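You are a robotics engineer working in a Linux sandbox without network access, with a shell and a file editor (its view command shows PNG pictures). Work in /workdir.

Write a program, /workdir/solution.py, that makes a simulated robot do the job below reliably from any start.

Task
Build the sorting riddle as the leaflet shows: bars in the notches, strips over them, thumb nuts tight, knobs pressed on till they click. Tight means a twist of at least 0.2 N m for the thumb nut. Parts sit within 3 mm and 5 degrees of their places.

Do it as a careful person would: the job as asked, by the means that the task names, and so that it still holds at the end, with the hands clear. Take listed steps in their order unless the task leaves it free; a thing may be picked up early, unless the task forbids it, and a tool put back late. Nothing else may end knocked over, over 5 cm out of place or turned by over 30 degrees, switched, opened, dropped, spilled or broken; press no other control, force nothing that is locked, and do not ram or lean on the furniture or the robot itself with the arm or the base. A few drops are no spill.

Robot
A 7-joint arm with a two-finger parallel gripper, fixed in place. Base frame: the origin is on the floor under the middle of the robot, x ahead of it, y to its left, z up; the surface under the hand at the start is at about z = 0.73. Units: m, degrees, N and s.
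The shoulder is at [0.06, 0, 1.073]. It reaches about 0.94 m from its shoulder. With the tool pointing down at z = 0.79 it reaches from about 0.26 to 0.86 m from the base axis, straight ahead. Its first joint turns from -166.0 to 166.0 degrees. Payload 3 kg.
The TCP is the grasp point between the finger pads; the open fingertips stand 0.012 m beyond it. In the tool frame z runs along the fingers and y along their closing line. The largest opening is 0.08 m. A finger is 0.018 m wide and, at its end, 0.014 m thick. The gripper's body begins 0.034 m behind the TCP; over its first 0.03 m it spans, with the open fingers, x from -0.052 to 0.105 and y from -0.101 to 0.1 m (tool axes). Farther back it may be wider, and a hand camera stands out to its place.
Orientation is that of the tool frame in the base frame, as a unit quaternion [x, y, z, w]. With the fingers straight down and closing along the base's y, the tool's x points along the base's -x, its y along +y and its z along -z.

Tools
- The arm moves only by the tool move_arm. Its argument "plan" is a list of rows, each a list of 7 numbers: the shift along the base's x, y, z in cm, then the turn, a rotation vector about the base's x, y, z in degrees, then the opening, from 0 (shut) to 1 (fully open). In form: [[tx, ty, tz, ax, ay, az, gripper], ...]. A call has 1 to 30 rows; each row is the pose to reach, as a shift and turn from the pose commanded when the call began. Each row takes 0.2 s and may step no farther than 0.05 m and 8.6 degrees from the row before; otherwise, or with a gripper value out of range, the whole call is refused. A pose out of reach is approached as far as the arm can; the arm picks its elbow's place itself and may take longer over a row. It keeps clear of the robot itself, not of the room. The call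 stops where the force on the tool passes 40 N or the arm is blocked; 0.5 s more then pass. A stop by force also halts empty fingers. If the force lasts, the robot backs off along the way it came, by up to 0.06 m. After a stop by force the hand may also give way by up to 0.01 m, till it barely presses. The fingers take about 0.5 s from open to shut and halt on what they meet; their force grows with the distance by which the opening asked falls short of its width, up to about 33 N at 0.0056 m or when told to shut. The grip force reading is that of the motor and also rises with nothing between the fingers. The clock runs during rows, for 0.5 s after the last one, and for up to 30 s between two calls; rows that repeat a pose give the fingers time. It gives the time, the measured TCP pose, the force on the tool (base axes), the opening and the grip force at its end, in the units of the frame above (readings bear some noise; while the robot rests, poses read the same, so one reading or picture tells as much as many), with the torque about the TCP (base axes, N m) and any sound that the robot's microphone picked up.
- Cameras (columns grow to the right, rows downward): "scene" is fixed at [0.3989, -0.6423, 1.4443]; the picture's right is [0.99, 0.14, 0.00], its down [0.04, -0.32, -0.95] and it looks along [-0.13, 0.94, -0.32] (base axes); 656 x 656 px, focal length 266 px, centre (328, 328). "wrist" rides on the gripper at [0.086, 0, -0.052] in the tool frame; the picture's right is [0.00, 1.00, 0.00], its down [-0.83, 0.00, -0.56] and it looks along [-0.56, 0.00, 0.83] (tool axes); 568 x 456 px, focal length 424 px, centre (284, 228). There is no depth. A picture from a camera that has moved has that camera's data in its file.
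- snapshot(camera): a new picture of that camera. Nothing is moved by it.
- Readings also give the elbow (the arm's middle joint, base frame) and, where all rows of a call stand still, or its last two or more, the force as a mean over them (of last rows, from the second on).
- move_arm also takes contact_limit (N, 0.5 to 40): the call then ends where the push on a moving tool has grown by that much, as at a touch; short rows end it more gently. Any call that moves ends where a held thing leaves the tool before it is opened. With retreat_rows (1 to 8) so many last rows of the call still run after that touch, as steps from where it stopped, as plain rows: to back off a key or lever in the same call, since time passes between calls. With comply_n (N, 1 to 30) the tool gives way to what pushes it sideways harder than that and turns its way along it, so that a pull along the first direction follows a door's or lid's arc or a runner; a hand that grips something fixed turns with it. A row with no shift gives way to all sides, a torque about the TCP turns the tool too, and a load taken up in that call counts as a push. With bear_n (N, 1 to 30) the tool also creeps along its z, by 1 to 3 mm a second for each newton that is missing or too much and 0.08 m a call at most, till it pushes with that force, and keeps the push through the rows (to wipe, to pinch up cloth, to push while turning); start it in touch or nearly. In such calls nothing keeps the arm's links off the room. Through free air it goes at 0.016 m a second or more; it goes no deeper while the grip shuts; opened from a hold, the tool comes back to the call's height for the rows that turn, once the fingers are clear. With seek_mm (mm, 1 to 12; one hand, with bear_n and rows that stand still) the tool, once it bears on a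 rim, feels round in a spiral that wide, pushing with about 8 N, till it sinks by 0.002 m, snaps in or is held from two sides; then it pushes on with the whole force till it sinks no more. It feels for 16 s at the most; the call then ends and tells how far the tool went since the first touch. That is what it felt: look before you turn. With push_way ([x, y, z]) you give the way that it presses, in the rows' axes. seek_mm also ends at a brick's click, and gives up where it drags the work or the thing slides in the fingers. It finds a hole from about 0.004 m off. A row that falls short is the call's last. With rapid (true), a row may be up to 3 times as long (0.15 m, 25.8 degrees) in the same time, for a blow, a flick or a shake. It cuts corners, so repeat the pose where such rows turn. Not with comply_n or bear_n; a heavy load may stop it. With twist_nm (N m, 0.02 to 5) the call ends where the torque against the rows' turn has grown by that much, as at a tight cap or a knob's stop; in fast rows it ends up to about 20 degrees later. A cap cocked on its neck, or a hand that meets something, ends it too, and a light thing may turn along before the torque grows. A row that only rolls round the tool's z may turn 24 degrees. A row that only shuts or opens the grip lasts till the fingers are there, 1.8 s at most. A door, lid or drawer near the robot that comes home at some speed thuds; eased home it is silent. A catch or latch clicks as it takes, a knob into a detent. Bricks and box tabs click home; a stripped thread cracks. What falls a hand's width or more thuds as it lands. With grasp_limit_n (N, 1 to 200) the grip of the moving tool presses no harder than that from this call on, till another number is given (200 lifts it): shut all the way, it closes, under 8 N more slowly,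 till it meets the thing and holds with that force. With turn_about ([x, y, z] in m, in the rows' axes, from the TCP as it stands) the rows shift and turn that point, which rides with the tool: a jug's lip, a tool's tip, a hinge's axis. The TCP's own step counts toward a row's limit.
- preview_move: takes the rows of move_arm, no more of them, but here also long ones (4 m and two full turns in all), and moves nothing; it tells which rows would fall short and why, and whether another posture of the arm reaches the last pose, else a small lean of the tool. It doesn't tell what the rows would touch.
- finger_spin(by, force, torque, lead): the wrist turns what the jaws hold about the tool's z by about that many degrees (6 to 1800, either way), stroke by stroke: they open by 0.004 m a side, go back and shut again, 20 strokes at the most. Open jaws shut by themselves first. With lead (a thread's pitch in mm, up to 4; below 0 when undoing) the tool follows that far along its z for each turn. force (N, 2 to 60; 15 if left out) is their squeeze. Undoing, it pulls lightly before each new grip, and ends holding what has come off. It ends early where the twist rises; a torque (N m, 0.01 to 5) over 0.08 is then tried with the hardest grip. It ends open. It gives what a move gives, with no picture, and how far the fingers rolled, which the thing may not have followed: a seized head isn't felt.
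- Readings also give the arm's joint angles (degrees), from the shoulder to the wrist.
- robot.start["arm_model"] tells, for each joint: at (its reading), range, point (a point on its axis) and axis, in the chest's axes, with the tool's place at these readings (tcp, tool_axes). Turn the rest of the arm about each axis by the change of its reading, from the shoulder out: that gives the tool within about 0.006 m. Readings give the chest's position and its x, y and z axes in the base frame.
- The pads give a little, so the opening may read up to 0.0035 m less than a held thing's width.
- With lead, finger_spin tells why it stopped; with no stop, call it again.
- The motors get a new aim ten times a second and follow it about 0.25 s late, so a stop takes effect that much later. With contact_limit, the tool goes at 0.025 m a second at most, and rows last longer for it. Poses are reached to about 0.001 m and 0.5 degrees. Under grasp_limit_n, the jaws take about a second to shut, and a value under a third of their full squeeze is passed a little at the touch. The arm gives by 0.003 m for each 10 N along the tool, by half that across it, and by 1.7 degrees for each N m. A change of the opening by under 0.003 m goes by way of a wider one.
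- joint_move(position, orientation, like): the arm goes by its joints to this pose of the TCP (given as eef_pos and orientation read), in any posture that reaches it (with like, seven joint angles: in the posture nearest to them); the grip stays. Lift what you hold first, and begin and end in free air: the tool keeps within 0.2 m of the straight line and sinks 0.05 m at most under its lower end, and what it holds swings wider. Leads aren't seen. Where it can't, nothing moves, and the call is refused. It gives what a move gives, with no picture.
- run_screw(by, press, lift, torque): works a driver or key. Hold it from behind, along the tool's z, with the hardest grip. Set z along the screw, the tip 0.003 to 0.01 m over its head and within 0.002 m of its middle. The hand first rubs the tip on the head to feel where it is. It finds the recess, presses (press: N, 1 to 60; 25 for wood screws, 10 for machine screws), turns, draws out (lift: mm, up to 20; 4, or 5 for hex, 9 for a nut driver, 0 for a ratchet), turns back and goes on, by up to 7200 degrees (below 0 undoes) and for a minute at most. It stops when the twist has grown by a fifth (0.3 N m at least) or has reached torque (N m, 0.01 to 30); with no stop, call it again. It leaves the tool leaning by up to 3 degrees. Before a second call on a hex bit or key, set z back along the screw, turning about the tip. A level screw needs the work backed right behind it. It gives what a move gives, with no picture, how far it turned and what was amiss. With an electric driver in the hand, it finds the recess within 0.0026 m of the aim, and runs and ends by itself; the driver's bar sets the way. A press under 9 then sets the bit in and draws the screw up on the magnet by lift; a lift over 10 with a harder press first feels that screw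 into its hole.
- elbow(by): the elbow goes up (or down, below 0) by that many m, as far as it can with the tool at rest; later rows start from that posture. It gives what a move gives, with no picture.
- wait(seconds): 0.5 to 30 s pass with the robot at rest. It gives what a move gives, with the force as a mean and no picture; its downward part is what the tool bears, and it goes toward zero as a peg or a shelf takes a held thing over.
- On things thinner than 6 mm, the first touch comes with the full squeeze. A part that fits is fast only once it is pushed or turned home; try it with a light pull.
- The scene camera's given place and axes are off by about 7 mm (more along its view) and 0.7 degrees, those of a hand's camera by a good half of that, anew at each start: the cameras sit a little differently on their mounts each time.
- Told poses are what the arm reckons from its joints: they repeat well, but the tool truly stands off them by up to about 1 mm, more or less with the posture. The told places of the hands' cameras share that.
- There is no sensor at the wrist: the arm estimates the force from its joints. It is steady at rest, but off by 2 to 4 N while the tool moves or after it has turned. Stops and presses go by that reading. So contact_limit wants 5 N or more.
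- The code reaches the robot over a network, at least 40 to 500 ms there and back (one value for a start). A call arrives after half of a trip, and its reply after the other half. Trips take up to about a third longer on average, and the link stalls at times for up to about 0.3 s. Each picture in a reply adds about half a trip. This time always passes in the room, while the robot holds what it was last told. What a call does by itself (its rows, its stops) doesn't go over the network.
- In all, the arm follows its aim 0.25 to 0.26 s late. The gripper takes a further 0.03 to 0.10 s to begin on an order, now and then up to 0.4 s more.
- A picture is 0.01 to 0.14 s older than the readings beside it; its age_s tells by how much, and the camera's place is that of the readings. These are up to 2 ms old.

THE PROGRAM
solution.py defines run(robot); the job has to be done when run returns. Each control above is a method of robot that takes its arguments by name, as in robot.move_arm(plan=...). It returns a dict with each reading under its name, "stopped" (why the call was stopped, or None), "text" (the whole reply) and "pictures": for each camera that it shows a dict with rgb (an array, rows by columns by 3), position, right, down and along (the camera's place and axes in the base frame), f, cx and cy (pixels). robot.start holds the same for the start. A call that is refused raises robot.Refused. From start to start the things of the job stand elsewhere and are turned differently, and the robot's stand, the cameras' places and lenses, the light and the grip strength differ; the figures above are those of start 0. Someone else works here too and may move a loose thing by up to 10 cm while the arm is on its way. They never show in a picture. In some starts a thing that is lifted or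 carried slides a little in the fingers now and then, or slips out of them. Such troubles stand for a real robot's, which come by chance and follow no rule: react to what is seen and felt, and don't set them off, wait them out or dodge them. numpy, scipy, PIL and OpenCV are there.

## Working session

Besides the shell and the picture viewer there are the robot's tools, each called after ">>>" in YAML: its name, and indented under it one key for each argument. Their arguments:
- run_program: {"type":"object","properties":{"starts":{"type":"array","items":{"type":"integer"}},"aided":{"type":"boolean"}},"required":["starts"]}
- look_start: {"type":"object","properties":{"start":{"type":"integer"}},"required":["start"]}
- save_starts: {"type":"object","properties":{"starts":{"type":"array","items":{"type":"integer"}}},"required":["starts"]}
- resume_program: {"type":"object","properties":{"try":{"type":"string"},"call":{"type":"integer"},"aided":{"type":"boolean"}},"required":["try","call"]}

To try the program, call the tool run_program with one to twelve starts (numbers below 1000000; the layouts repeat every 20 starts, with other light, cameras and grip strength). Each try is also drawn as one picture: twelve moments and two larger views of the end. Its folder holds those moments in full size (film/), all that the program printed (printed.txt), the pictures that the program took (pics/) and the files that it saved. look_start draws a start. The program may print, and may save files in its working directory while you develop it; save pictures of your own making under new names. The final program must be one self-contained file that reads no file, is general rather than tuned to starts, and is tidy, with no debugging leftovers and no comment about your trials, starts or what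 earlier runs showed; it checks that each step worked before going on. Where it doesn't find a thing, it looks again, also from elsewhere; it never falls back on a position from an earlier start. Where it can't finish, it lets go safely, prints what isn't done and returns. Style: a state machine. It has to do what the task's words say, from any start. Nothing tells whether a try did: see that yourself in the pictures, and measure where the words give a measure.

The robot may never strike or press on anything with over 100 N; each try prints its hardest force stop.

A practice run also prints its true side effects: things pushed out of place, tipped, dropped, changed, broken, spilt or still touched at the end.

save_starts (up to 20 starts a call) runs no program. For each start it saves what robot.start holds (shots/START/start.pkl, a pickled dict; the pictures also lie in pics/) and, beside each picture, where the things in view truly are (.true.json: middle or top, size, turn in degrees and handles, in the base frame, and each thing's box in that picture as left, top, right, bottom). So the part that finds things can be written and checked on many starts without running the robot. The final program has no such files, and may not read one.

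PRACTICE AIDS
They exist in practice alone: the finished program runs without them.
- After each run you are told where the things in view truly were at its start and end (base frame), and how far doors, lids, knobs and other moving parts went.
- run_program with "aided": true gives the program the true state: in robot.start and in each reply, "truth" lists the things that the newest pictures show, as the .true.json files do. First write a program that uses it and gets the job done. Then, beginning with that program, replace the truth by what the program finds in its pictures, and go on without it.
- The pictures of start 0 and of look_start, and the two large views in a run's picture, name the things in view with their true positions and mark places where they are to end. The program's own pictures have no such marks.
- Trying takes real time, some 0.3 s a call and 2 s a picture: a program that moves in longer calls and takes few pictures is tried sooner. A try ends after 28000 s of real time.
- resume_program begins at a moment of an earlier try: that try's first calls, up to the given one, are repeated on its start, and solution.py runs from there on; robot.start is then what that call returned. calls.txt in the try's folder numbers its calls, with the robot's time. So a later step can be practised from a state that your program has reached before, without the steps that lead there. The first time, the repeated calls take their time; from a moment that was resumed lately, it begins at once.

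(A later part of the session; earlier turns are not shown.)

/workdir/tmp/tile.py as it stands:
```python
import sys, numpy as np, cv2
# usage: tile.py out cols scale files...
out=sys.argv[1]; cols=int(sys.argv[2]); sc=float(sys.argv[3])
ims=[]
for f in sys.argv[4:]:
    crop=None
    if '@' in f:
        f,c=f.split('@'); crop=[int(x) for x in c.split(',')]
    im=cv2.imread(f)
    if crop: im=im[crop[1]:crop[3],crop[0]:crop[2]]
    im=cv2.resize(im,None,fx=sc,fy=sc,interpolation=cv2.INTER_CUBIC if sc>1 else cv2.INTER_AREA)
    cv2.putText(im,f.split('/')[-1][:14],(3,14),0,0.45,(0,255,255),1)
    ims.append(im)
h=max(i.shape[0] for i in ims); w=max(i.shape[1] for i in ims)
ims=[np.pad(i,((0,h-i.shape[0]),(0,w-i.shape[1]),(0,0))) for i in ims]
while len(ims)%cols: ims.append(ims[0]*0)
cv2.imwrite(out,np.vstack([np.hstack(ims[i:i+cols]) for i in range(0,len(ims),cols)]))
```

View /workdir/tmp/a.png

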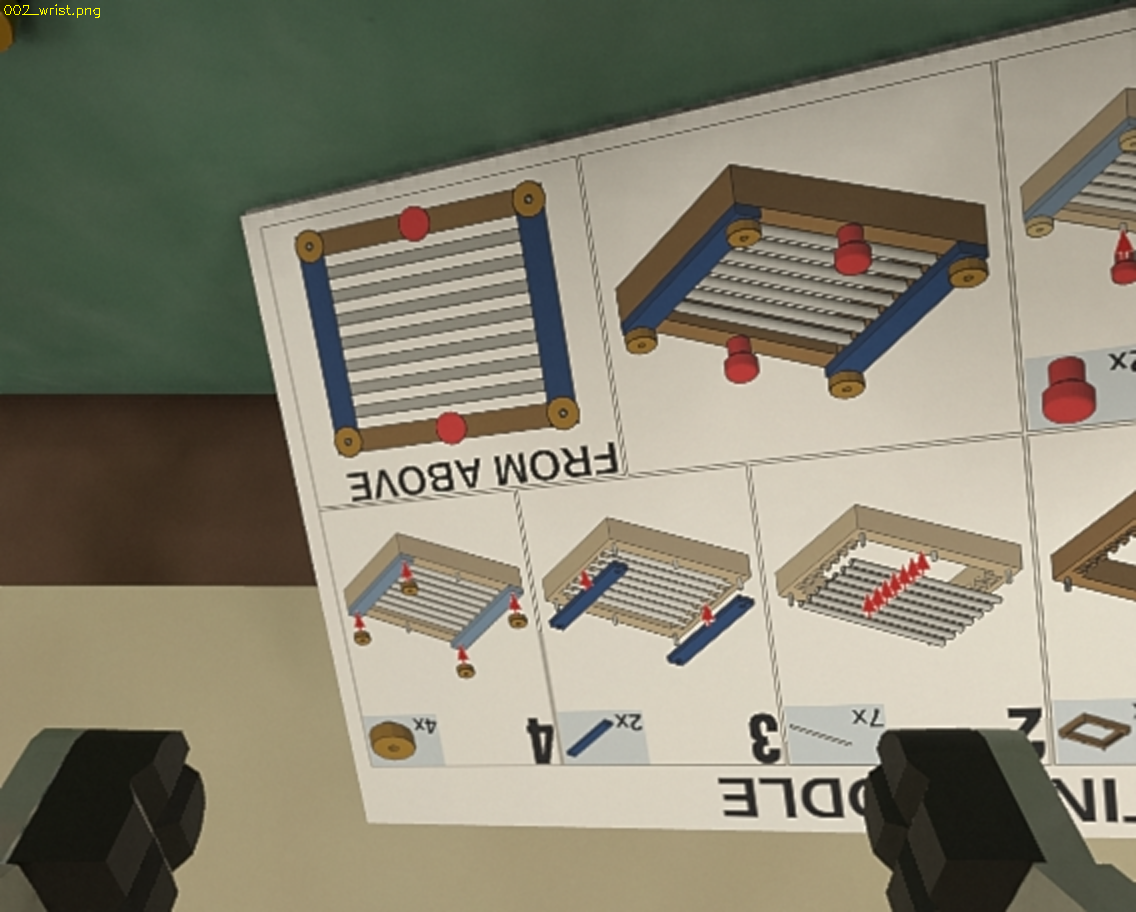

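View /workdir/tmp/b.png

```text
The path /workdir/tmp/b.png does not exist. Please provide a valid path.
```

```bash
cd /workdir/runs/004_start1/pics; python3 /workdir/tmp/tile.py /workdir/tmp/b.png 2 1.6 006_wrist.png 008_wrist.png 011_wrist.png 013_wrist.png;  python3 /workdir/tmp/tile.py /workdir/tmp/c.png 3 1.15 016_wrist.png 019_wrist.png 023_wrist.png 026_wrist.png 030_wrist.png 033_wrist.png
```

```text
(no output)
```

View /workdir/tmp/b.png

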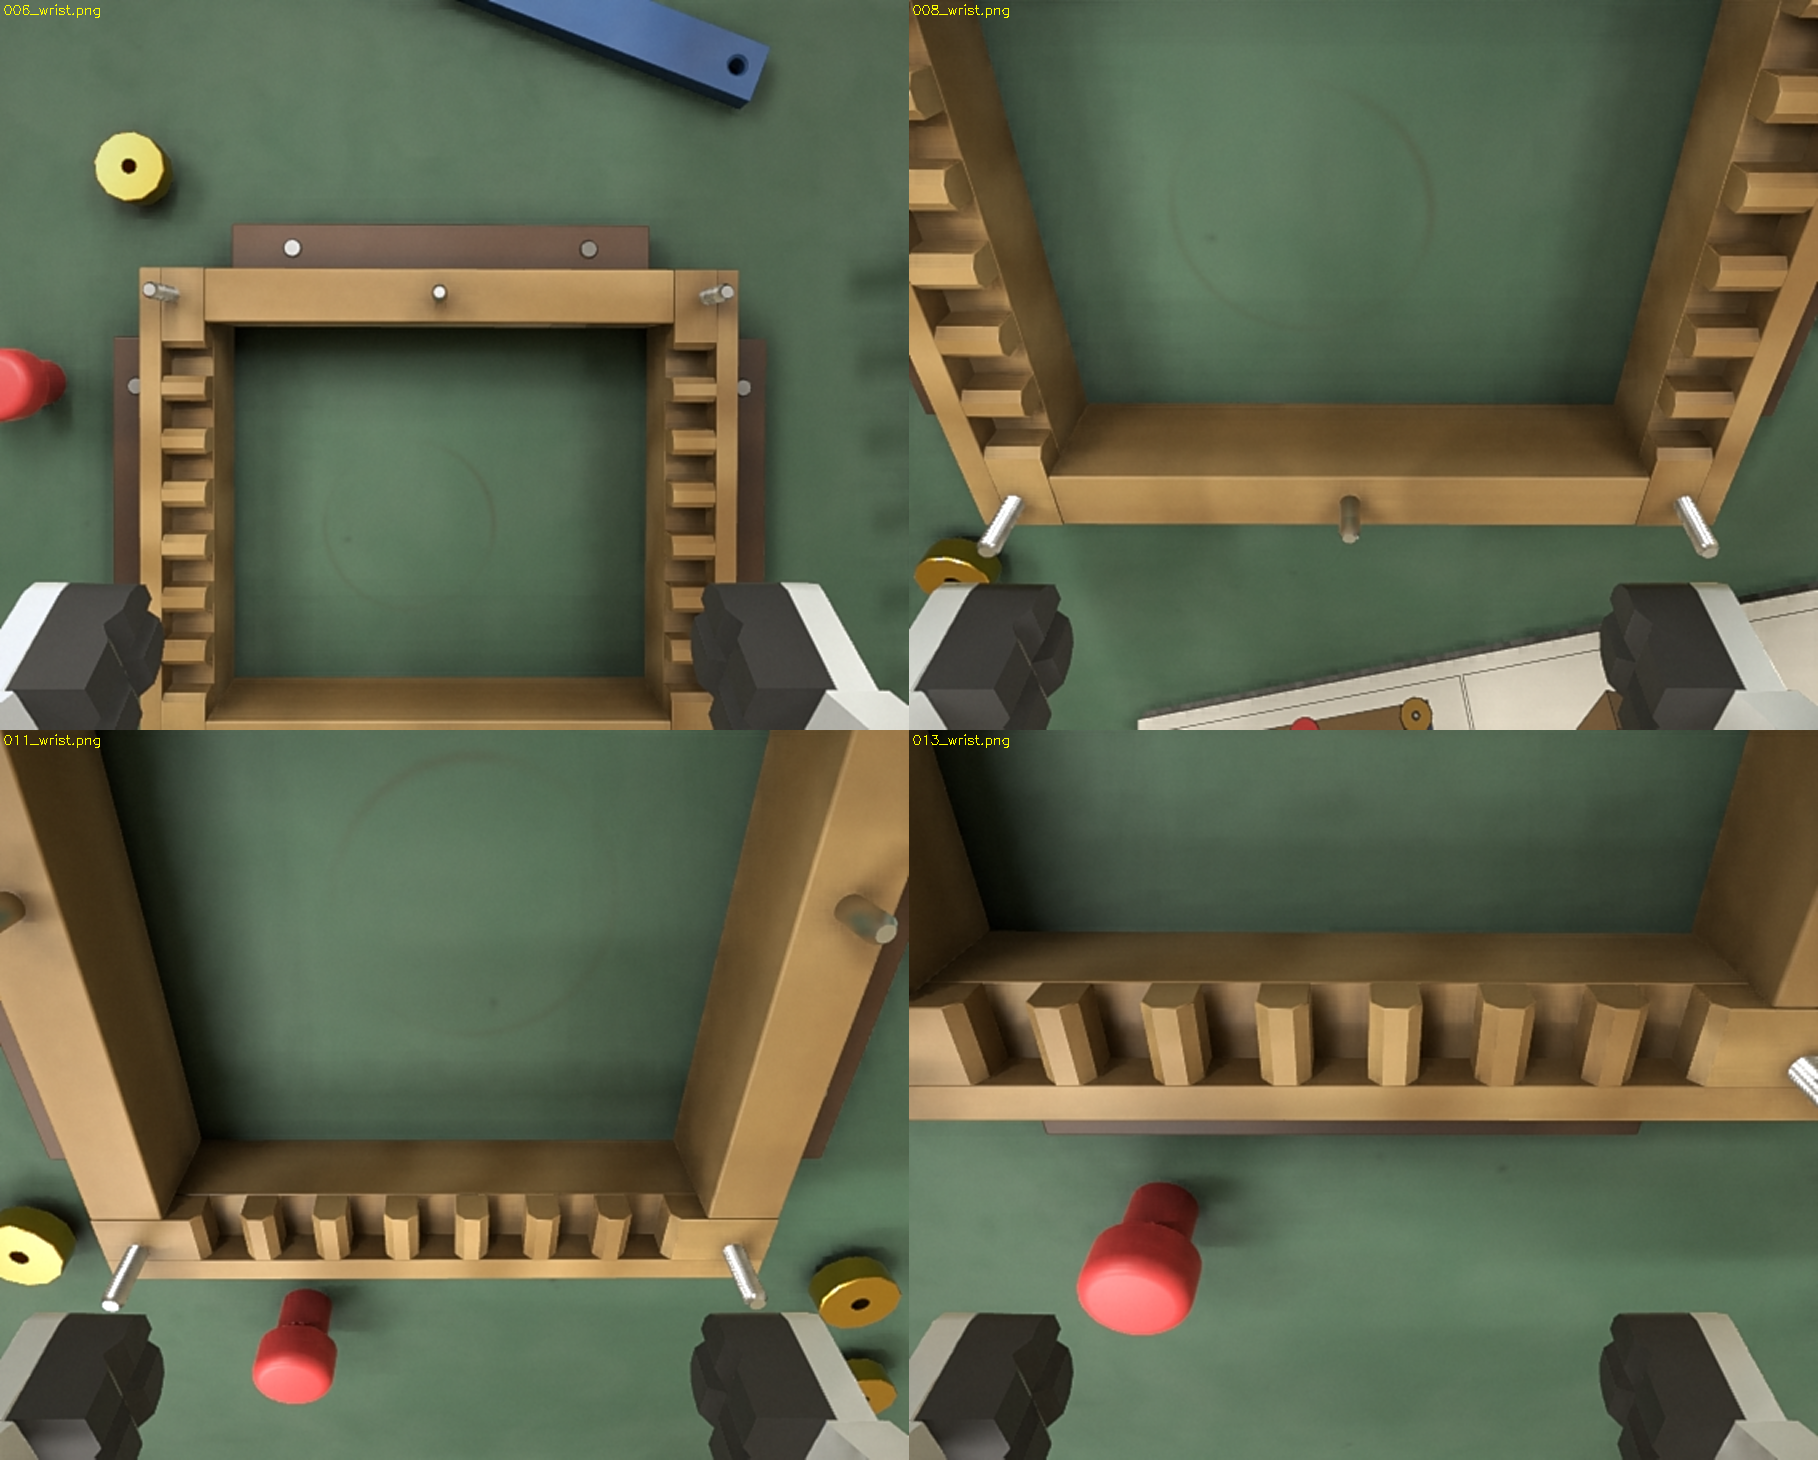

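View /workdir/tmp/c.png

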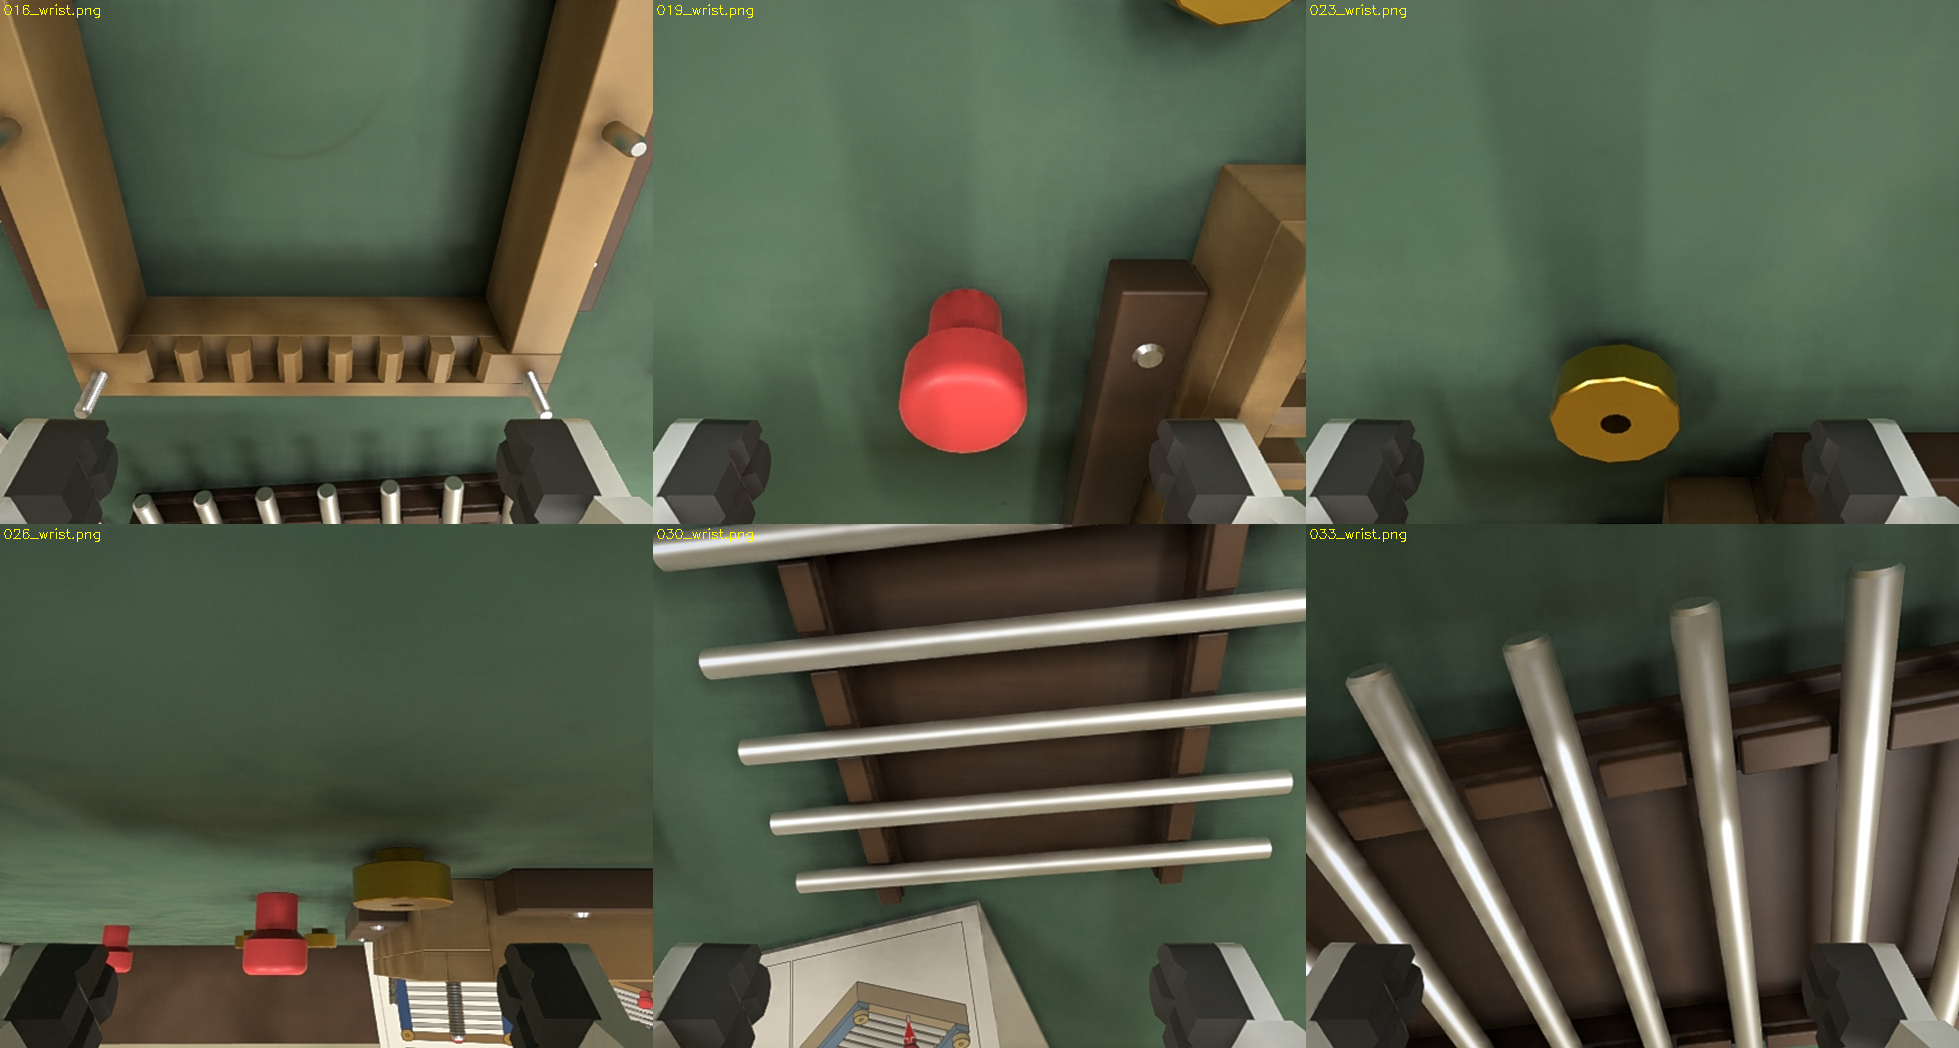

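```bash
cd /workdir; cat > tmp/a1.py <<'E'
import pickle, numpy as np, json
from scipy.spatial.transform import Rotation as Rot
np.set_printoptions(precision=4,suppress=True,linewidth=150)
log=pickle.load(open('runs/004_start1/log.pkl','rb'))
def mount(r,p):
    R=Rot.from_quat(r['orientation']).as_matrix()
    C=np.array([p['right'],p['down'],p['along']]).T
    N=Rot.from_matrix(np.array([[0,1,0],[-0.8267,0,-0.5626],[-0.5626,0,0.8267]]).T)
    return R.T@(p['position']-np.array(r['eef_pos']))*1000,(N.inv()*Rot.from_matrix(R.T@C)).as_rotvec(degrees=True)
for r,q in log: print(*mount(r,q['pictures']['wrist']),q['pictures']['wrist']['age_s'])
print()
for s in range(20):
    d=pickle.load(open(f'shots/{s}/start.pkl','rb'))
    t={}
    for c in ('scene','wrist'):
        for th in json.load(open(f'shots/{s}/pics/000_{c}.true.json'))['things']:
            t[(th['name'],tuple(th['centre']))]=th
    o=''
    for n in ('clamp strip','thumb nut','red knob','aluminium bar'):
        v=sorted(np.hypot(k[1][0]-.06,k[1][1]) for k in t if k[0]==n)
        if n[0]=='a': v=[v[0],v[-1]]
        o+=' | '+' '.join('%.2f'%x for x in v)
    print(s,*mount(d,d['pictures']['wrist']),o)
E
python3 tmp/a1.py
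```

```text
[ 85.9138  -0.2346 -50.9882] [-0.0514  0.0111  0.1429] 0.039
[ 85.1161  -0.2185 -51.8807] [-0.0647  0.0107  0.156 ] 0.052
[ 85.2968  -0.2737 -51.5704] [-0.033   0.0748  0.142 ] 0.039
[ 86.2301   0.8731 -51.2183] [ 0.0477  0.005  -0.0125] 0.047
[ 86.4278   0.8167 -51.1193] [ 0.0888 -0.0739  0.0627] 0.043
[ 86.6467  -0.8551 -50.7551] [-0.0762 -0.117   0.1755] 0.036
[ 85.2956  -0.5272 -51.214 ] [ 0.0257 -0.0059  0.1621] 0.037
[ 85.2952  -0.3272 -51.2136] [0.013  0.0244 0.1562] 0.044
[ 86.0618  -0.3502 -50.604 ] [-0.1343 -0.0595  0.0368] 0.047
[ 85.4025  -0.1707 -51.2293] [-0.1304  0.0643  0.1593] 0.032
[ 86.5566  -1.1415 -51.4178] [-0.1011 -0.1574  0.1007] 0.021

0 [ 87.   -0.6 -51.3] [-0.0024 -0.06   -0.0914]  | 0.49 0.74 | 0.50 0.75 0.81 0.84 | 0.67 0.75 | 0.54 0.67
1 [ 85.1024  -0.6    -51.1299] [-0.0907  0.0025  0.1742]  | 0.35 0.68 | 0.49 0.57 0.76 0.80 | 0.58 0.81 | 0.47 0.67
2 [ 85.6  -0.1 -51.3] [-0.0334 -0.1271 -0.0647]  | 0.68 0.75 | 0.47 0.48 0.49 0.66 | 0.74 0.89 | 0.55 0.72
3 [ 86.9003  -0.6249 -50.6754] [ 0.0733 -0.1968  0.0413]  | 0.62 0.68 | 0.45 0.71 0.76 0.80 | 0.44 0.78 | 0.50 0.71
4 [ 87.6      0.0028 -51.4001] [ 0.0285 -0.0952  0.0388]  | 0.47 0.49 | 0.56 0.64 0.70 0.78 | 0.67 0.77 | 0.62 0.82
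5 [ 86.3     -1.198  -51.0025] [ 0.0573 -0.0556 -0.0808]  | 0.48 0.51 | 0.43 0.77 0.77 0.81 | 0.51 0.71 | 0.69 0.85
6 [ 87.0018  -0.826  -51.2   ] [ 0.0414 -0.0133 -0.0497]  | 0.57 0.58 | 0.50 0.72 0.75 0.76 | 0.82 0.87 | 0.62 0.75
7 [ 86.7016   0.7266 -51.1   ] [-0.0206  0.0414  0.0205]  | 0.65 0.74 | 0.46 0.49 0.74 0.88 | 0.61 0.85 | 0.60 0.73
8 [ 86.0994  -0.3722 -50.2   ] [ 0.0493 -0.0007 -0.037 ]  | 0.52 0.77 | 0.57 0.70 0.74 0.83 | 0.79 0.85 | 0.50 0.71
9 [ 87.    1.  -51.4] [ 0.0699 -0.069  -0.0592]  | 0.59 0.69 | 0.42 0.73 0.76 0.76 | 0.67 0.73 | 0.59 0.80
10 [ 86.   -0.5 -51.3] [ 0.0572  0.0319 -0.0821]  | 0.51 0.55 | 0.40 0.51 0.78 0.81 | 0.71 0.77 | 0.66 0.80
11 [ 87.4   0.1 -51.5] [0.008  0.1422 0.0277]  | 0.39 0.67 | 0.65 0.70 0.77 0.88 | 0.46 0.49 | 0.63 0.83
12 [ 85.6   0.8 -51.1] [ 0.008  -0.0966 -0.1113]  | 0.45 0.65 | 0.62 0.71 0.76 0.78 | 0.55 0.77 | 0.59 0.75
13 [ 87.0028   0.7028 -51.3248] [ 0.0253 -0.0126 -0.0572]  | 0.53 0.70 | 0.37 0.53 0.58 0.79 | 0.56 0.70 | 0.63 0.80
14 [ 86.    1.  -51.6] [0.0127 0.0871 0.0193]  | 0.45 0.58 | 0.45 0.75 0.77 0.80 | 0.60 0.70 | 0.64 0.76
15 [ 87.    0.7 -51.3] [ 0.0699 -0.0131  0.0548]  | 0.39 0.55 | 0.42 0.76 0.77 0.79 | 0.62 0.68 | 0.62 0.82
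16 [ 86.5  -1.  -51.3] [ 0.008  -0.0705 -0.0237]  | 0.45 0.48 | 0.58 0.71 0.71 0.83 | 0.54 0.61 | 0.59 0.79
17 [ 87.4  -0.4 -51.1] [0.0699 0.0672 0.0064]  | 0.35 0.58 | 0.54 0.60 0.65 0.73 | 0.72 0.77 | 0.45 0.62
18 [ 85.2982  -0.0982 -50.971 ] [-0.0554 -0.0738 -0.0306]  | 0.64 0.65 | 0.33 0.41 0.46 0.51 | 0.44 0.70 | 0.48 0.62
19 [ 85.8002  -0.0284 -49.4   ] [ 0.0492 -0.0062  0.0624]  | 0.77 0.81 | 0.62 0.69 0.76 0.80 | 0.51 0.66 | 0.48 0.69
```

```bash
cd /workdir; cat > tmp/fit0.py <<'E'
import pickle, numpy as np, cv2
from scipy.spatial.transform import Rotation as Rot
from scipy.ndimage import map_coordinates
from scipy.optimize import least_squares
np.set_printoptions(precision=3,suppress=True,linewidth=170)
log=pickle.load(open('runs/004_start1/log.pkl','rb'))
G0=dict(X=112,Y=95,H=33,xi=88,yi=75,xw=104,fl=23,tt=2,tb=4.5,tc=30,bh=12,bw=20)
def model(g):
    X,Y,H,xi,yi,xw,fl,tt,tb,tc=[g[k] for k in 'X Y H xi yi xw fl tt tb tc'.split()]
    E=[]
    for s in(1,-1):
        E+=[((-X+2,s*Y,H),(X-2,s*Y,H),30,'oy'),((s*X,-Y+2,H),(s*X,Y-2,H),30,'ox'),((-xi+2,s*yi,H),(xi-2,s*yi,H),30,'iy'),
            ((-xi+4,s*yi,0),(xi-4,s*yi,0),20,'by'),((s*xi,-yi+4,0),(s*xi,yi-4,0),20,'bx')]
        for k in range(-3,4):
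            E+=[((s*xw,k*20-3,H),(s*xw,k*20+3,H),2,'w'),((s*xi,k*20-3,fl),(s*xi,k*20+3,fl),2,'f')]
            for t in(1,-1):
                y=k*20+t*(10-tt); E+=[((s*(xi+3),y,H),(s*(xw-3),y,H),3,'tt')]
                y=k*20+t*(10-tb); E+=[((s*(xi+3),y,tc),(s*(xw-3),y,tc),3,'tb')]
        for t in(1,-1):
            E+=[((s*X,t*Y,3),(s*X,t*Y,H-3),6,'v'),((s*(X-2),t*Y,0),(s*(X-20),t*Y,0),4,'ob'),((s*X,t*(Y-2),0),(s*X,t*(Y-15),0),4,'ob')]
    P=[];T=[];N=[]
    for a,b,n,nm in E:
        a=np.array(a,float);b=np.array(b,float)
        for u in np.linspace(0,1,n): P.append(a+(b-a)*u);T.append((b-a)/np.linalg.norm(b-a));N.append(nm)
    B=[]
    for s in(1,-1):
        B+=[((-X,s*yi,0),(X,s*Y,H)),((s*xi,-Y,0),(s*X,Y,fl)),((s*xw,-Y,0),(s*X,Y,H))]
        for k in range(-4,4): B+=[((s*xi,k*20+10-tb,0),(s*X,k*20+10+tb,tc)),((s*xi,k*20+10-tt,0),(s*X,k*20+10+tt,H))]
        B+=[((-90,s*Y,0),(90,s*(Y+20),14)),((s*X,-76,0),(s*(X+20),76,14))]
    B=np.array(B,float); lo=B.min(1)+.3;hi=B.max(1)-.3
    return np.array(P)/1000,np.array(T),np.array(N),lo/1000,hi/1000
def visible(P,c,lo,hi):
    d=c-P
    with np.errstate(all='ignore'):
        a=(lo[None]-P[:,None])/d[:,None];b=(hi[None]-P[:,None])/d[:,None]
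    t0=np.minimum(a,b).max(2);t1=np.maximum(a,b).min(2)
    return ~((t0<t1)&(t1>0)&(t0<1)).any(1)
F=Rot.from_euler('z',-90,degrees=True).as_matrix();F0=np.array([.618,-.12,.73])
def proj(P,c,R,f=424.3):
    q=(P-c)@R; return q[:,:2]/q[:,2:]*f+[283.5,227.5]
views=[]
for r,q in log:
    p=q['pictures']['wrist']
    R=Rot.from_matrix(np.array([p['right'],p['down'],p['along']]).T).as_matrix()
    views.append(dict(img=p['rgb'].astype(np.float32),c=F.T@(p['position']-F0),R=F.T@R,r=r))
views=[views[i] for i in(1,2,3,4,5)]
def cam(v,x): return v['c']+v['R']@x[:3]/1000, v['R']@Rot.from_rotvec(x[3:],degrees=True).as_matrix()
def search(v,x,g,rad,kinds):
    P,T,N,lo,hi=model(g);c,R=cam(v,x)
    u=proj(P,c,R);u2=proj(P+T*.001,c,R);t=u2-u;t/=np.linalg.norm(t,axis=1)[:,None];n=t[:,::-1]*[1,-1]
    ok=visible(P,c,lo,hi)&(u[:,0]>8)&(u[:,0]<560)&(u[:,1]>8)&(u[:,1]<448)&~((u[:,1]>355)&((u[:,0]<112)|(u[:,0]>422)))&np.isin(N,kinds)
    i=np.where(ok)[0];s=np.arange(-rad-1,rad+1.01,.5)
    pts=u[i,None,None]+n[i,None,None]*s[None,:,None,None]+t[i,None,None]*np.arange(-2,3)[None,None,:,None]
    pr=np.stack([map_coordinates(v['img'][...,k],[pts[...,1],pts[...,0]],order=1,mode='nearest').mean(2) for k in range(3)],-1)
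    gr=np.linalg.norm(pr[:,2:]-pr[:,:-2],axis=-1);s=s[1:-1]
    k=gr[:,1:-1].argmax(1)+1;a=np.arange(len(i));l,m,rr=gr[a,k-1],gr[a,k],gr[a,k+1]
    off=s[k]+.5*np.clip(.5*(l-rr)/np.minimum(l-2*m+rr,-1e-6),-1,1);good=(m>8)&(m>=l)&(m>=rr)
    return i[good],(u[i]+n[i]*off[:,None])[good],n[i][good]
keys=['H','xi','yi','xw','fl','tt','tb','tc']
X=np.zeros((len(views),6));g=dict(G0)
for rad,kinds,free in [(16,['oy','ox','iy'],[]),(10,['oy','ox','iy','by','bx'],['H']),(6,['oy','ox','iy','by','bx','v','ob'],['H'])]+[(4,['oy','ox','iy','by','bx','v','ob','w','f'],keys[:5])]*2+[(2,['oy','ox','iy','by','bx','v','ob','w','f','tt','tb'],keys)]*3:
    obs=[search(v,x,g,rad,kinds) for v,x in zip(views,X)]
    def res(z):
        gg=dict(g);gg.update(zip(free,z));P=model(gg)[0];Xs=z[len(free):].reshape(-1,6)
        return np.concatenate([((proj(P[i],*cam(v,x))-m)*n).sum(1) for v,x,(i,m,n) in zip(views,Xs,obs)]+[(Xs-Xs.mean(0)).ravel()*np.tile([1,1,1,5,5,5],len(Xs))*(3 if rad>5 else .3)])
    s=least_squares(res,np.r_[[g[k] for k in free],X.ravel()],loss='cauchy',f_scale=max(rad/6,.3))
    g.update(zip(free,s.x));X=s.x[len(free):].reshape(-1,6)
    print(rad,np.median(abs(s.fun)),{k:round(float(g[k]),2) for k in free})
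print(X)
for v,x in zip(views,X):
    c,R=cam(v,x);r=v['r'];Rt=F.T@Rot.from_quat(r['orientation']).as_matrix();pt=F.T@(np.array(r['eef_pos'])-F0)
    Nn=Rot.from_matrix(np.array([[0,1,0],[-0.8267,0,-0.5626],[-0.5626,0,0.8267]]).T)
    print(Rt.T@(c-pt)*1000,(Nn.inv()*Rot.from_matrix(Rt.T@R)).as_rotvec(degrees=True),'cam err in base',F@(c-v['c'])*1000)
P,T,N,lo,hi=model(g);ims=[]
for v,x,(i,m,n) in zip(views,X,obs):
    e=((proj(P[i],*cam(v,x))-m)*n).sum(1)
    print({str(k):round(float(np.median(abs(e[N[i]==k]))),2) for k in set(N[i])})
pickle.dump((views,X,g),open('tmp/fit0.pkl','wb'))
E
python3 tmp/fit0.py
```

```text
16 0.2952454632776098 {}
10 0.30695061255929235 {'H': 35.08}
6 0.2383885478202723 {'H': 35.18}
4 0.1840085195280901 {'H': 35.29, 'xi': 87.91, 'yi': 75.29, 'xw': 104.07, 'fl': 24.94}
4 0.18585927555647788 {'H': 35.3, 'xi': 87.93, 'yi': 75.3, 'xw': 104.07, 'fl': 24.93}
2 0.2145215914010961 {'H': 35.42, 'xi': 88.0, 'yi': 75.22, 'xw': 104.1, 'fl': 25.0, 'tt': 2.14, 'tb': 4.52, 'tc': 30.92}
2 0.17238578617218564 {'H': 35.47, 'xi': 88.01, 'yi': 75.2, 'xw': 104.08, 'fl': 24.96, 'tt': 2.14, 'tb': 4.69, 'tc': 33.06}
2 0.1665103295052942 {'H': 35.45, 'xi': 87.99, 'yi': 75.21, 'xw': 104.08, 'fl': 24.97, 'tt': 2.14, 'tb': 4.68, 'tc': 33.05}
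[[ 3.216 -0.907  0.606  0.121  0.317 -0.272]
 [ 3.609 -1.44   0.556 -0.101  0.329 -0.306]
 [ 2.908  0.304  0.753  0.041  0.305 -0.211]
 [ 2.608 -0.039  1.088  0.052  0.405 -0.252]
 [ 2.995  6.91   5.009  0.163  0.667 -0.259]]
[ 85.517   3.    -50.874] [ 0.056  0.328 -0.116] cam err in base [-0.897  3.219 -0.607]
[ 86.169   3.34  -50.309] [-0.135  0.404 -0.164] cam err in base [-0.863  3.613 -1.27 ]
[ 85.556   3.782 -50.766] [ 0.089  0.31  -0.224] cam err in base [ 2.909 -0.683 -0.439]
[ 85.845   3.423 -50.196] [ 0.14   0.331 -0.189] cam err in base [ 2.611 -0.584 -0.911]
[ 78.105   2.108 -50.513] [ 0.086  0.55  -0.084] cam err in base [-2.988  8.533 -0.266]
{'oy': 0.12, 'by': 0.23, 'tt': 0.24, 'ox': 0.27, 'tb': 0.12, 'f': 0.29, 'bx': 0.29, 'w': 0.13, 'iy': 0.19}
{'oy': 0.21, 'by': 0.3, 'tt': 0.33, 'ox': 0.1, 'tb': 0.13, 'bx': 0.07, 'f': 0.11, 'w': 0.08, 'iy': 0.69}
{'oy': 0.46, 'by': 0.21, 'tt': 0.12, 'ox': 0.17, 'tb': 0.09, 'bx': 0.34, 'f': 0.23, 'w': 0.1, 'iy': 0.18}
{'by': 0.21, 'tt': 0.11, 'ox': 0.03, 'tb': 0.05, 'bx': 0.17, 'f': 0.28, 'w': 0.17, 'iy': 1.97}
{'oy': 0.28, 'by': 0.13, 'tt': 0.32, 'ox': 0.05, 'tb': 0.29, 'iy': 0.3}
```

>>> save_starts:
  starts: [22,27,31]

```text
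shots/22: start.pkl, pics/000_scene.true.json, pics/000_wrist.true.json
shots/27: start.pkl, pics/000_scene.true.json, pics/000_wrist.true.json
shots/31: start.pkl, pics/000_scene.true.json, pics/000_wrist.true.json
```

```bash
cd /workdir; cat > tmp/a2.py <<'E'
import pickle, numpy as np, json, cv2
def truth(s):
    t={}
    for c in ('scene','wrist'):
        for th in json.load(open(f'shots/{s}/pics/000_{c}.true.json'))['things']:
            t[(th['name'],tuple(th['centre']))]=th
    return t
if __name__=='__main__':
  for a,b in((2,22),(7,27),(11,31)):
    print(set(truth(a))^set(truth(b)))
    for s in (a,b):
        d=pickle.load(open(f'shots/{s}/start.pkl','rb'));print(s,d['eef_pos'],d['pictures']['scene']['position'],d['pictures']['scene']['f'])
  # ortho maps from the scene camera
  ims=[]
  for s in range(20):
    d=pickle.load(open(f'shots/{s}/start.pkl','rb'));p=d['pictures']['scene']
    xs=np.arange(1.15,-0.2,-0.004);ys=np.arange(1.15,-0.75,-0.004)
    P=np.stack(np.broadcast_arrays(xs[:,None],ys[None],0.735),-1)-p['position']
    z=P@p['along'];u=P@p['right']/z*p['f']+p['cx']-.5;v=P@p['down']/z*p['f']+p['cy']-.5
    u[z<0]=-5
    im=cv2.remap(p['rgb'],u.astype(np.float32),v.astype(np.float32),cv2.INTER_LINEAR)
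    cv2.circle(im,(int(1.15/.004),int((1.15-.06)/.004)),int(.78/.004),(255,255,0),1)
    cv2.putText(im,str(s),(5,25),0,1,(255,255,0),2);ims.append(im[...,::-1])
  cv2.imwrite('tmp/a.png',np.vstack([np.hstack(ims[i:i+4]) for i in range(0,20,4)]))
E
python3 tmp/a2.py
```

```text
{('aluminium bar', (0.408, 0.56, 0.753)), ('aluminium bar', (0.438, 0.576, 0.753)), ('aluminium bar', (0.467, 0.592, 0.753)), ('aluminium bar', (0.437, 0.576, 0.753)), ('bar rest', (0.378, 0.544, 0.741)), ('thumb nut', (0.716, 0.041, 0.737)), ('aluminium bar', (0.468, 0.592, 0.753)), ('bar rest', (0.377, 0.544, 0.741)), ('aluminium bar', (0.377, 0.544, 0.753)), ('clamp strip', (0.807, -0.035, 0.735)), ('aluminium bar', (0.407, 0.56, 0.753)), ('thumb nut', (0.716, 0.04, 0.737)), ('clamp strip', (0.807, -0.034, 0.735)), ('aluminium bar', (0.378, 0.544, 0.753))}
2 [0.1477, 0.3551, 1.0619] [ 0.4015 -0.4944  1.4411] 309.0
22 [0.1635, 0.4127, 1.077] [ 0.4009 -0.4927  1.2835] 302.4
{('aluminium bar', (0.275, 0.582, 0.753)), ('aluminium bar', (0.275, 0.583, 0.753)), ('riddle frame', (0.557, 0.388, 0.757)), ('thumb nut', (0.925, 0.149, 0.737)), ('aluminium bar', (0.375, 0.603, 0.753)), ('thumb nut', (0.925, 0.15, 0.737)), ('riddle frame', (0.557, 0.387, 0.757)), ('aluminium bar', (0.374, 0.603, 0.753))}
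7 [0.4755, 0.0972, 1.0301] [ 0.2238 -0.6412  1.2819] 278.1
27 [0.3783, 0.1211, 1.0269] [ 0.221  -0.4926  1.2838] 335.1
set()
11 [0.1728, 0.5123, 0.9933] [0.2218 0.6475 1.4394] 267.8
31 [0.0942, 0.5382, 1.0858] [ 0.3992 -0.4928  1.2832] 277.9
```

View /workdir/tmp/a.png

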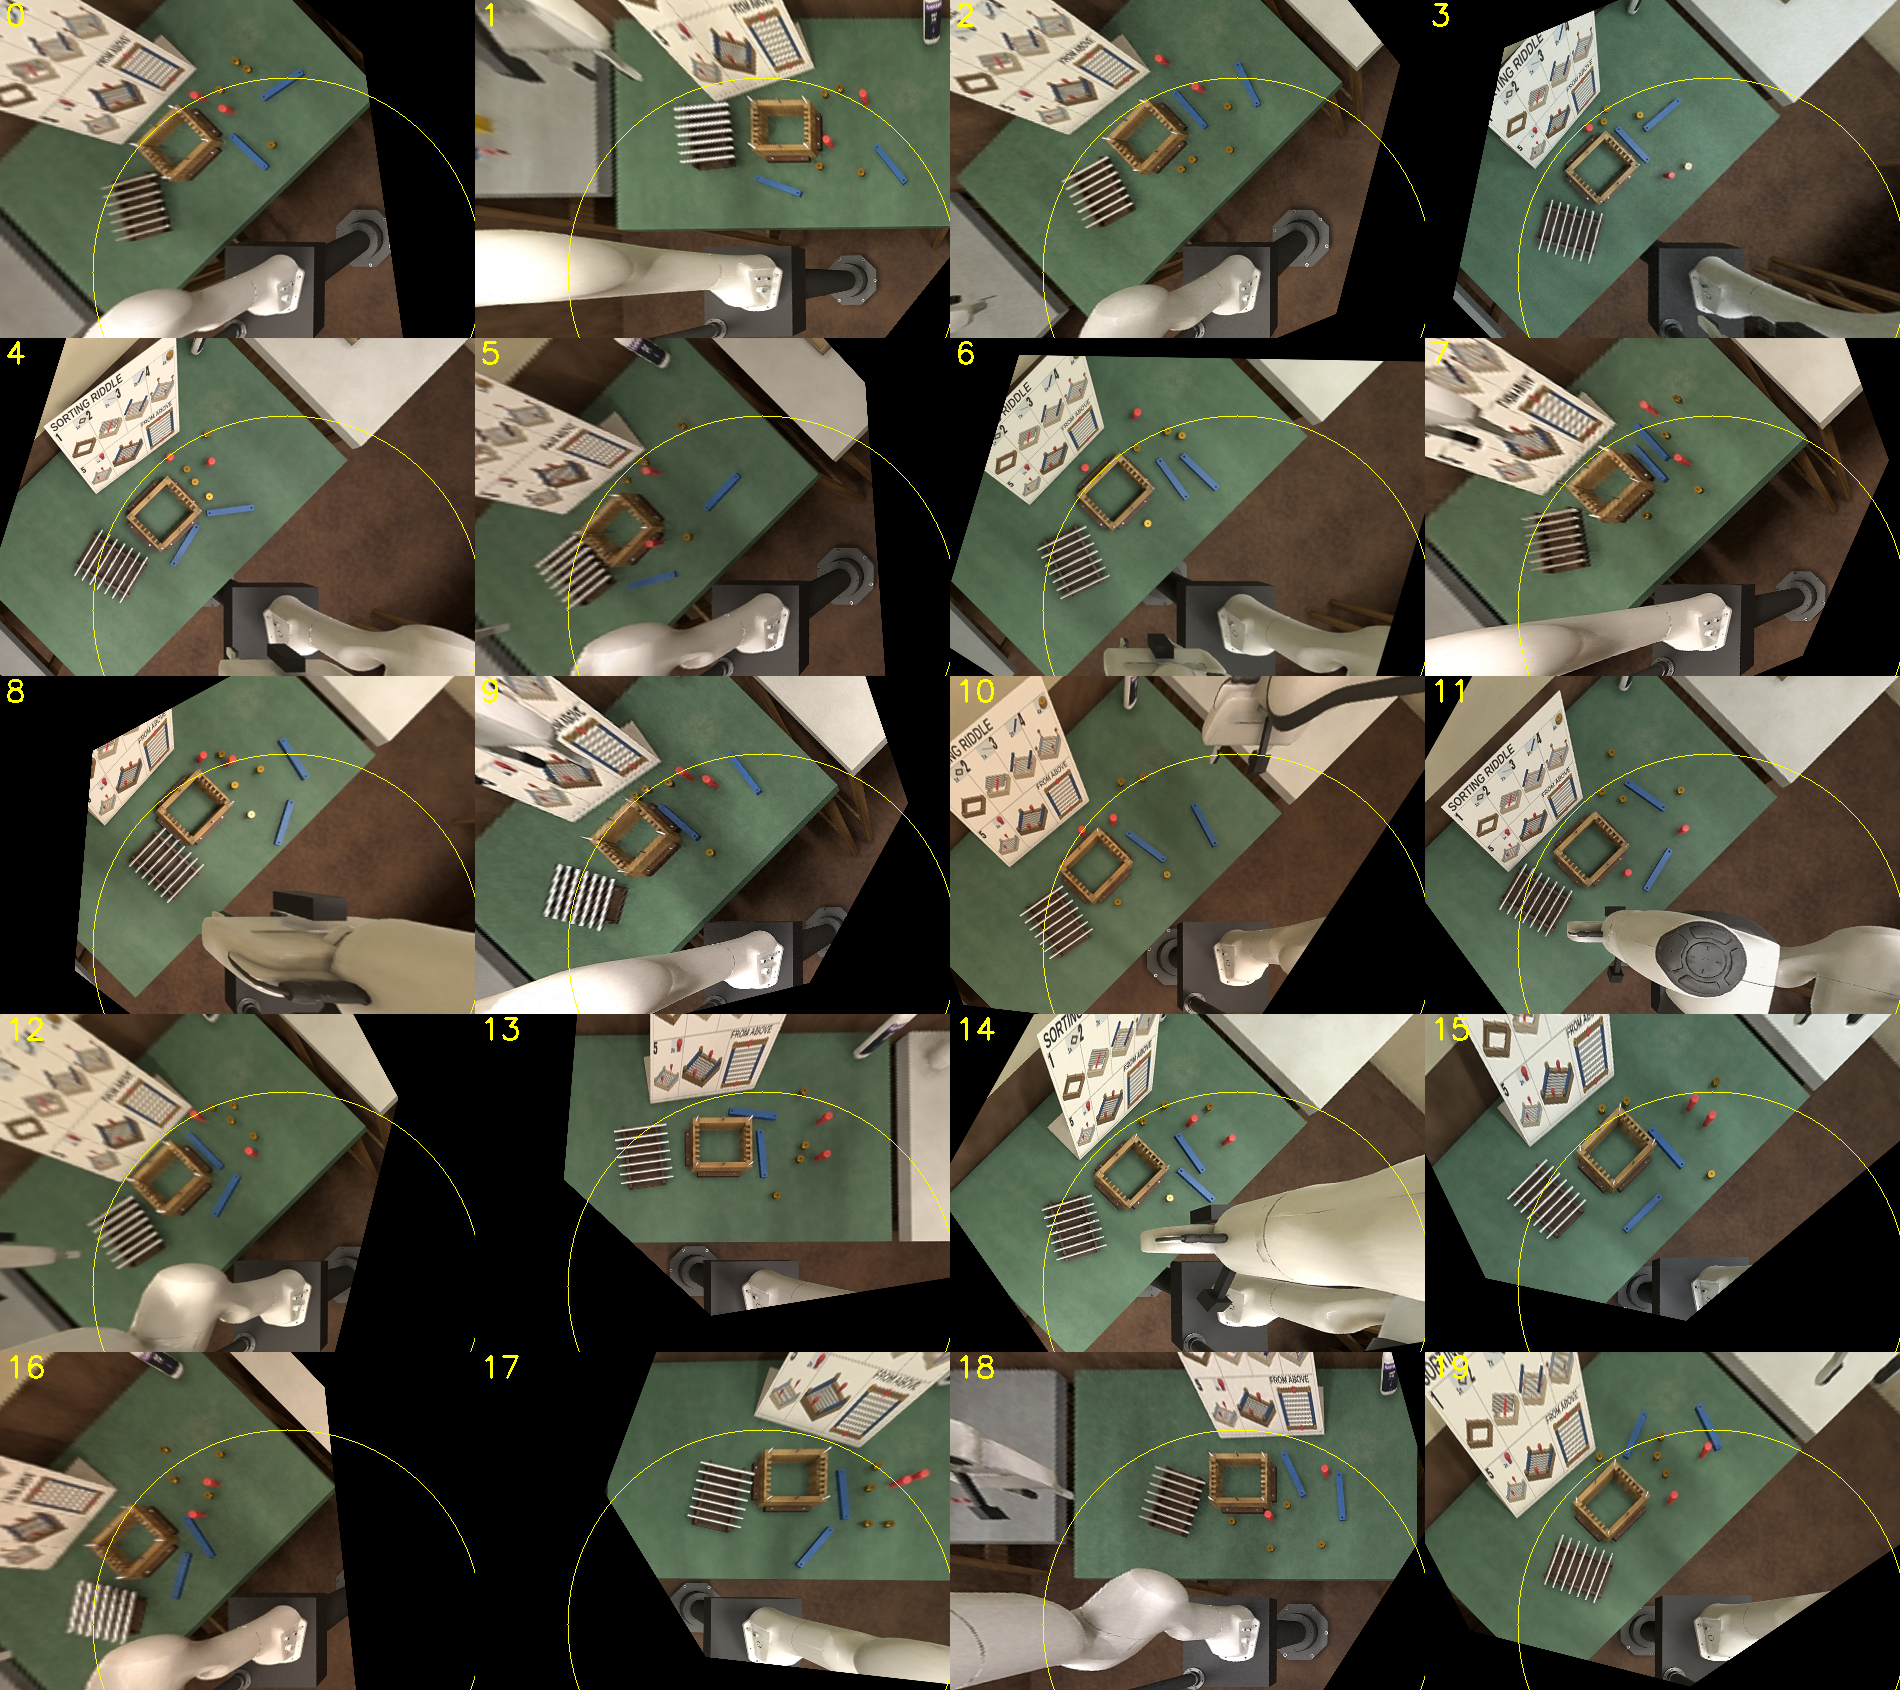

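```bash
cd /workdir; mkdir -p dev; cat > dev/base.py <<'E'
import numpy as np, time, pickle
from scipy.spatial.transform import Rotation as Rot
np.set_printoptions(precision=4,suppress=True,linewidth=170)
DOWN = Rot.from_quat([0,1,0,0])
def ori(yaw, pitch=0, roll=0):
    return Rot.from_euler('ZYX',[yaw,pitch,roll],degrees=True)*DOWN
class A:
    def __init__(s,robot):
        s.robot=robot; s.r=robot.start; s.g=s.r['finger_gap']/0.08; s.g=min(s.g,1); s.log=[]
    @property
    def p(s): return np.array(s.r['eef_pos'])
    @property
    def R(s): return Rot.from_quat(s.r['orientation'])
    def rows(s,p,R,g,step=0.04):
        d=np.array(p,float)-s.p; rv=(R*s.R.inv()).as_rotvec(degrees=True)
        n=int(max(1,np.ceil(np.linalg.norm(d)/step),np.ceil(np.linalg.norm(rv)/8)))
        return [[float(x) for x in [*(d*100*i/n),*(rv*i/n),g]] for i in range(1,n+1)]
    def go(s,p,R=None,g=None,fix=0,step=0.04,hold=1,v=False,**k):
        if R is None: R=s.R
        if g is not None: s.g=g
        for i in range(1+fix):
            plan=s.rows(p,R,s.g,step)
            s.r=s.robot.move_arm(plan=plan+[plan[-1]]*hold,**k)
            if v or s.r['stopped']: print('go',np.array(p),'err',(s.p-p)*1000,(s.R*R.inv()).as_rotvec(degrees=True).round(2),'F',s.r['ft_force'],s.r['wrist_torque'],'gap',s.r['finger_gap'],s.r['grip_force'],s.r['stopped'],s.r.get('sound'))
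        return s.r
    def grip(s,gap,**k):
        s.g=gap/0.08
        s.r=s.robot.move_arm(plan=[[0,0,0,0,0,0,s.g]],**k)
        print('grip',gap,s.r['finger_gap'],s.r['grip_force'],s.r['ft_force'],s.r['stopped'],s.r.get('sound'))
    def snap(s,tag='',c='wrist'):
        q=s.robot.snapshot(camera=c)
        s.log.append(dict(tag=tag,r={k:v for k,v in s.r.items() if k not in('pictures',)},pic=q['pictures'][c],truth=q.get('truth')))
        return q
    def save(s): pickle.dump(s.log,open('log.pkl','wb'))
E
cat > dev/e1.py <<'E'
def run(robot):
    a=A(robot)
    # reach with a lean
    for z in (0.742,0.79):
      for lean in (0,10,20,30,40,50):
        lo,hi=0.7,0.95
        for i in range(6):
            m=(lo+hi)/2
            p=np.array([0.06+m*np.cos(-.3),m*np.sin(-.3),z]); R=ori(np.degrees(-.3),-lean)
            d=p-a.p; rv=(R*a.R.inv()).as_rotvec(degrees=True)
            t=robot.preview_move(plan=[[*map(float,d*100),*map(float,rv),1]])
            if t.get('would fall short') not in (None,'none','') and 'row' in t['text']: hi=m;last=t['text']
            else: lo=m; okt=t
        print(z,lean,lo,hi,last)
    print(okt)
    a.go([0.60,-0.05,1.05],ori(0,-30));a.snap('leaf')
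    a.go([0.60,-0.3,1.0],ori(35,-30));a.snap('leaf')
    a.go([0.60,0.25,1.0],ori(-45,-25));a.snap('leaf')
    C=np.array([0.618,-0.12,0.765])
    for yaw,pitch,dist in ((0,0,.27),(0,25,.26),(60,15,.25),(90,0,.27),(130,15,.25),(30,0,.22),(-45,10,.25),(-90,0,.25),(-90,25,.25)):
        R=ori(yaw,pitch); cam=C-R.apply([-0.5626,0,0.8267])*dist+R.apply([-.8267,0,-.5626])*0.03
        a.go(cam-R.apply([0.086,0,-0.052]),R);a.snap('cal')
    a.go([0.45,0.05,0.90],ori(0,0),fix=3,v=True)
    for d in ([.0005,0,0],[0,.0003,0],[0,0,-.0003],[-.001,0,0]):
        a.go(a.p+d,ori(0,0),fix=1,v=True,hold=0)
    a.go([0.42,0.08,0.80],ori(0,0))
    for g in (0.05,0.026,0.01,0):
        a.grip(g);a.snap('gap')
    a.go([0.42,0.08,0.75],ori(0,0),v=True)
    a.go([0.42,0.08,0.735],ori(0,0),v=True,contact_limit=5,step=0.002,hold=0);print(a.r['text']);a.snap('touch')
    a.go([0.42,0.08,0.90],ori(0,0),v=True,g=0.4)
    a.go([0.40,-0.2,1.0],ori(-30,0))
    for yaw in (-40,50):
        a.go([0.25,-0.46,1.08],ori(yaw-20,0));a.snap('hand','scene')
    a.save()
E
cat dev/base.py dev/e1.py > solution.py
```

```text
(no output)
```

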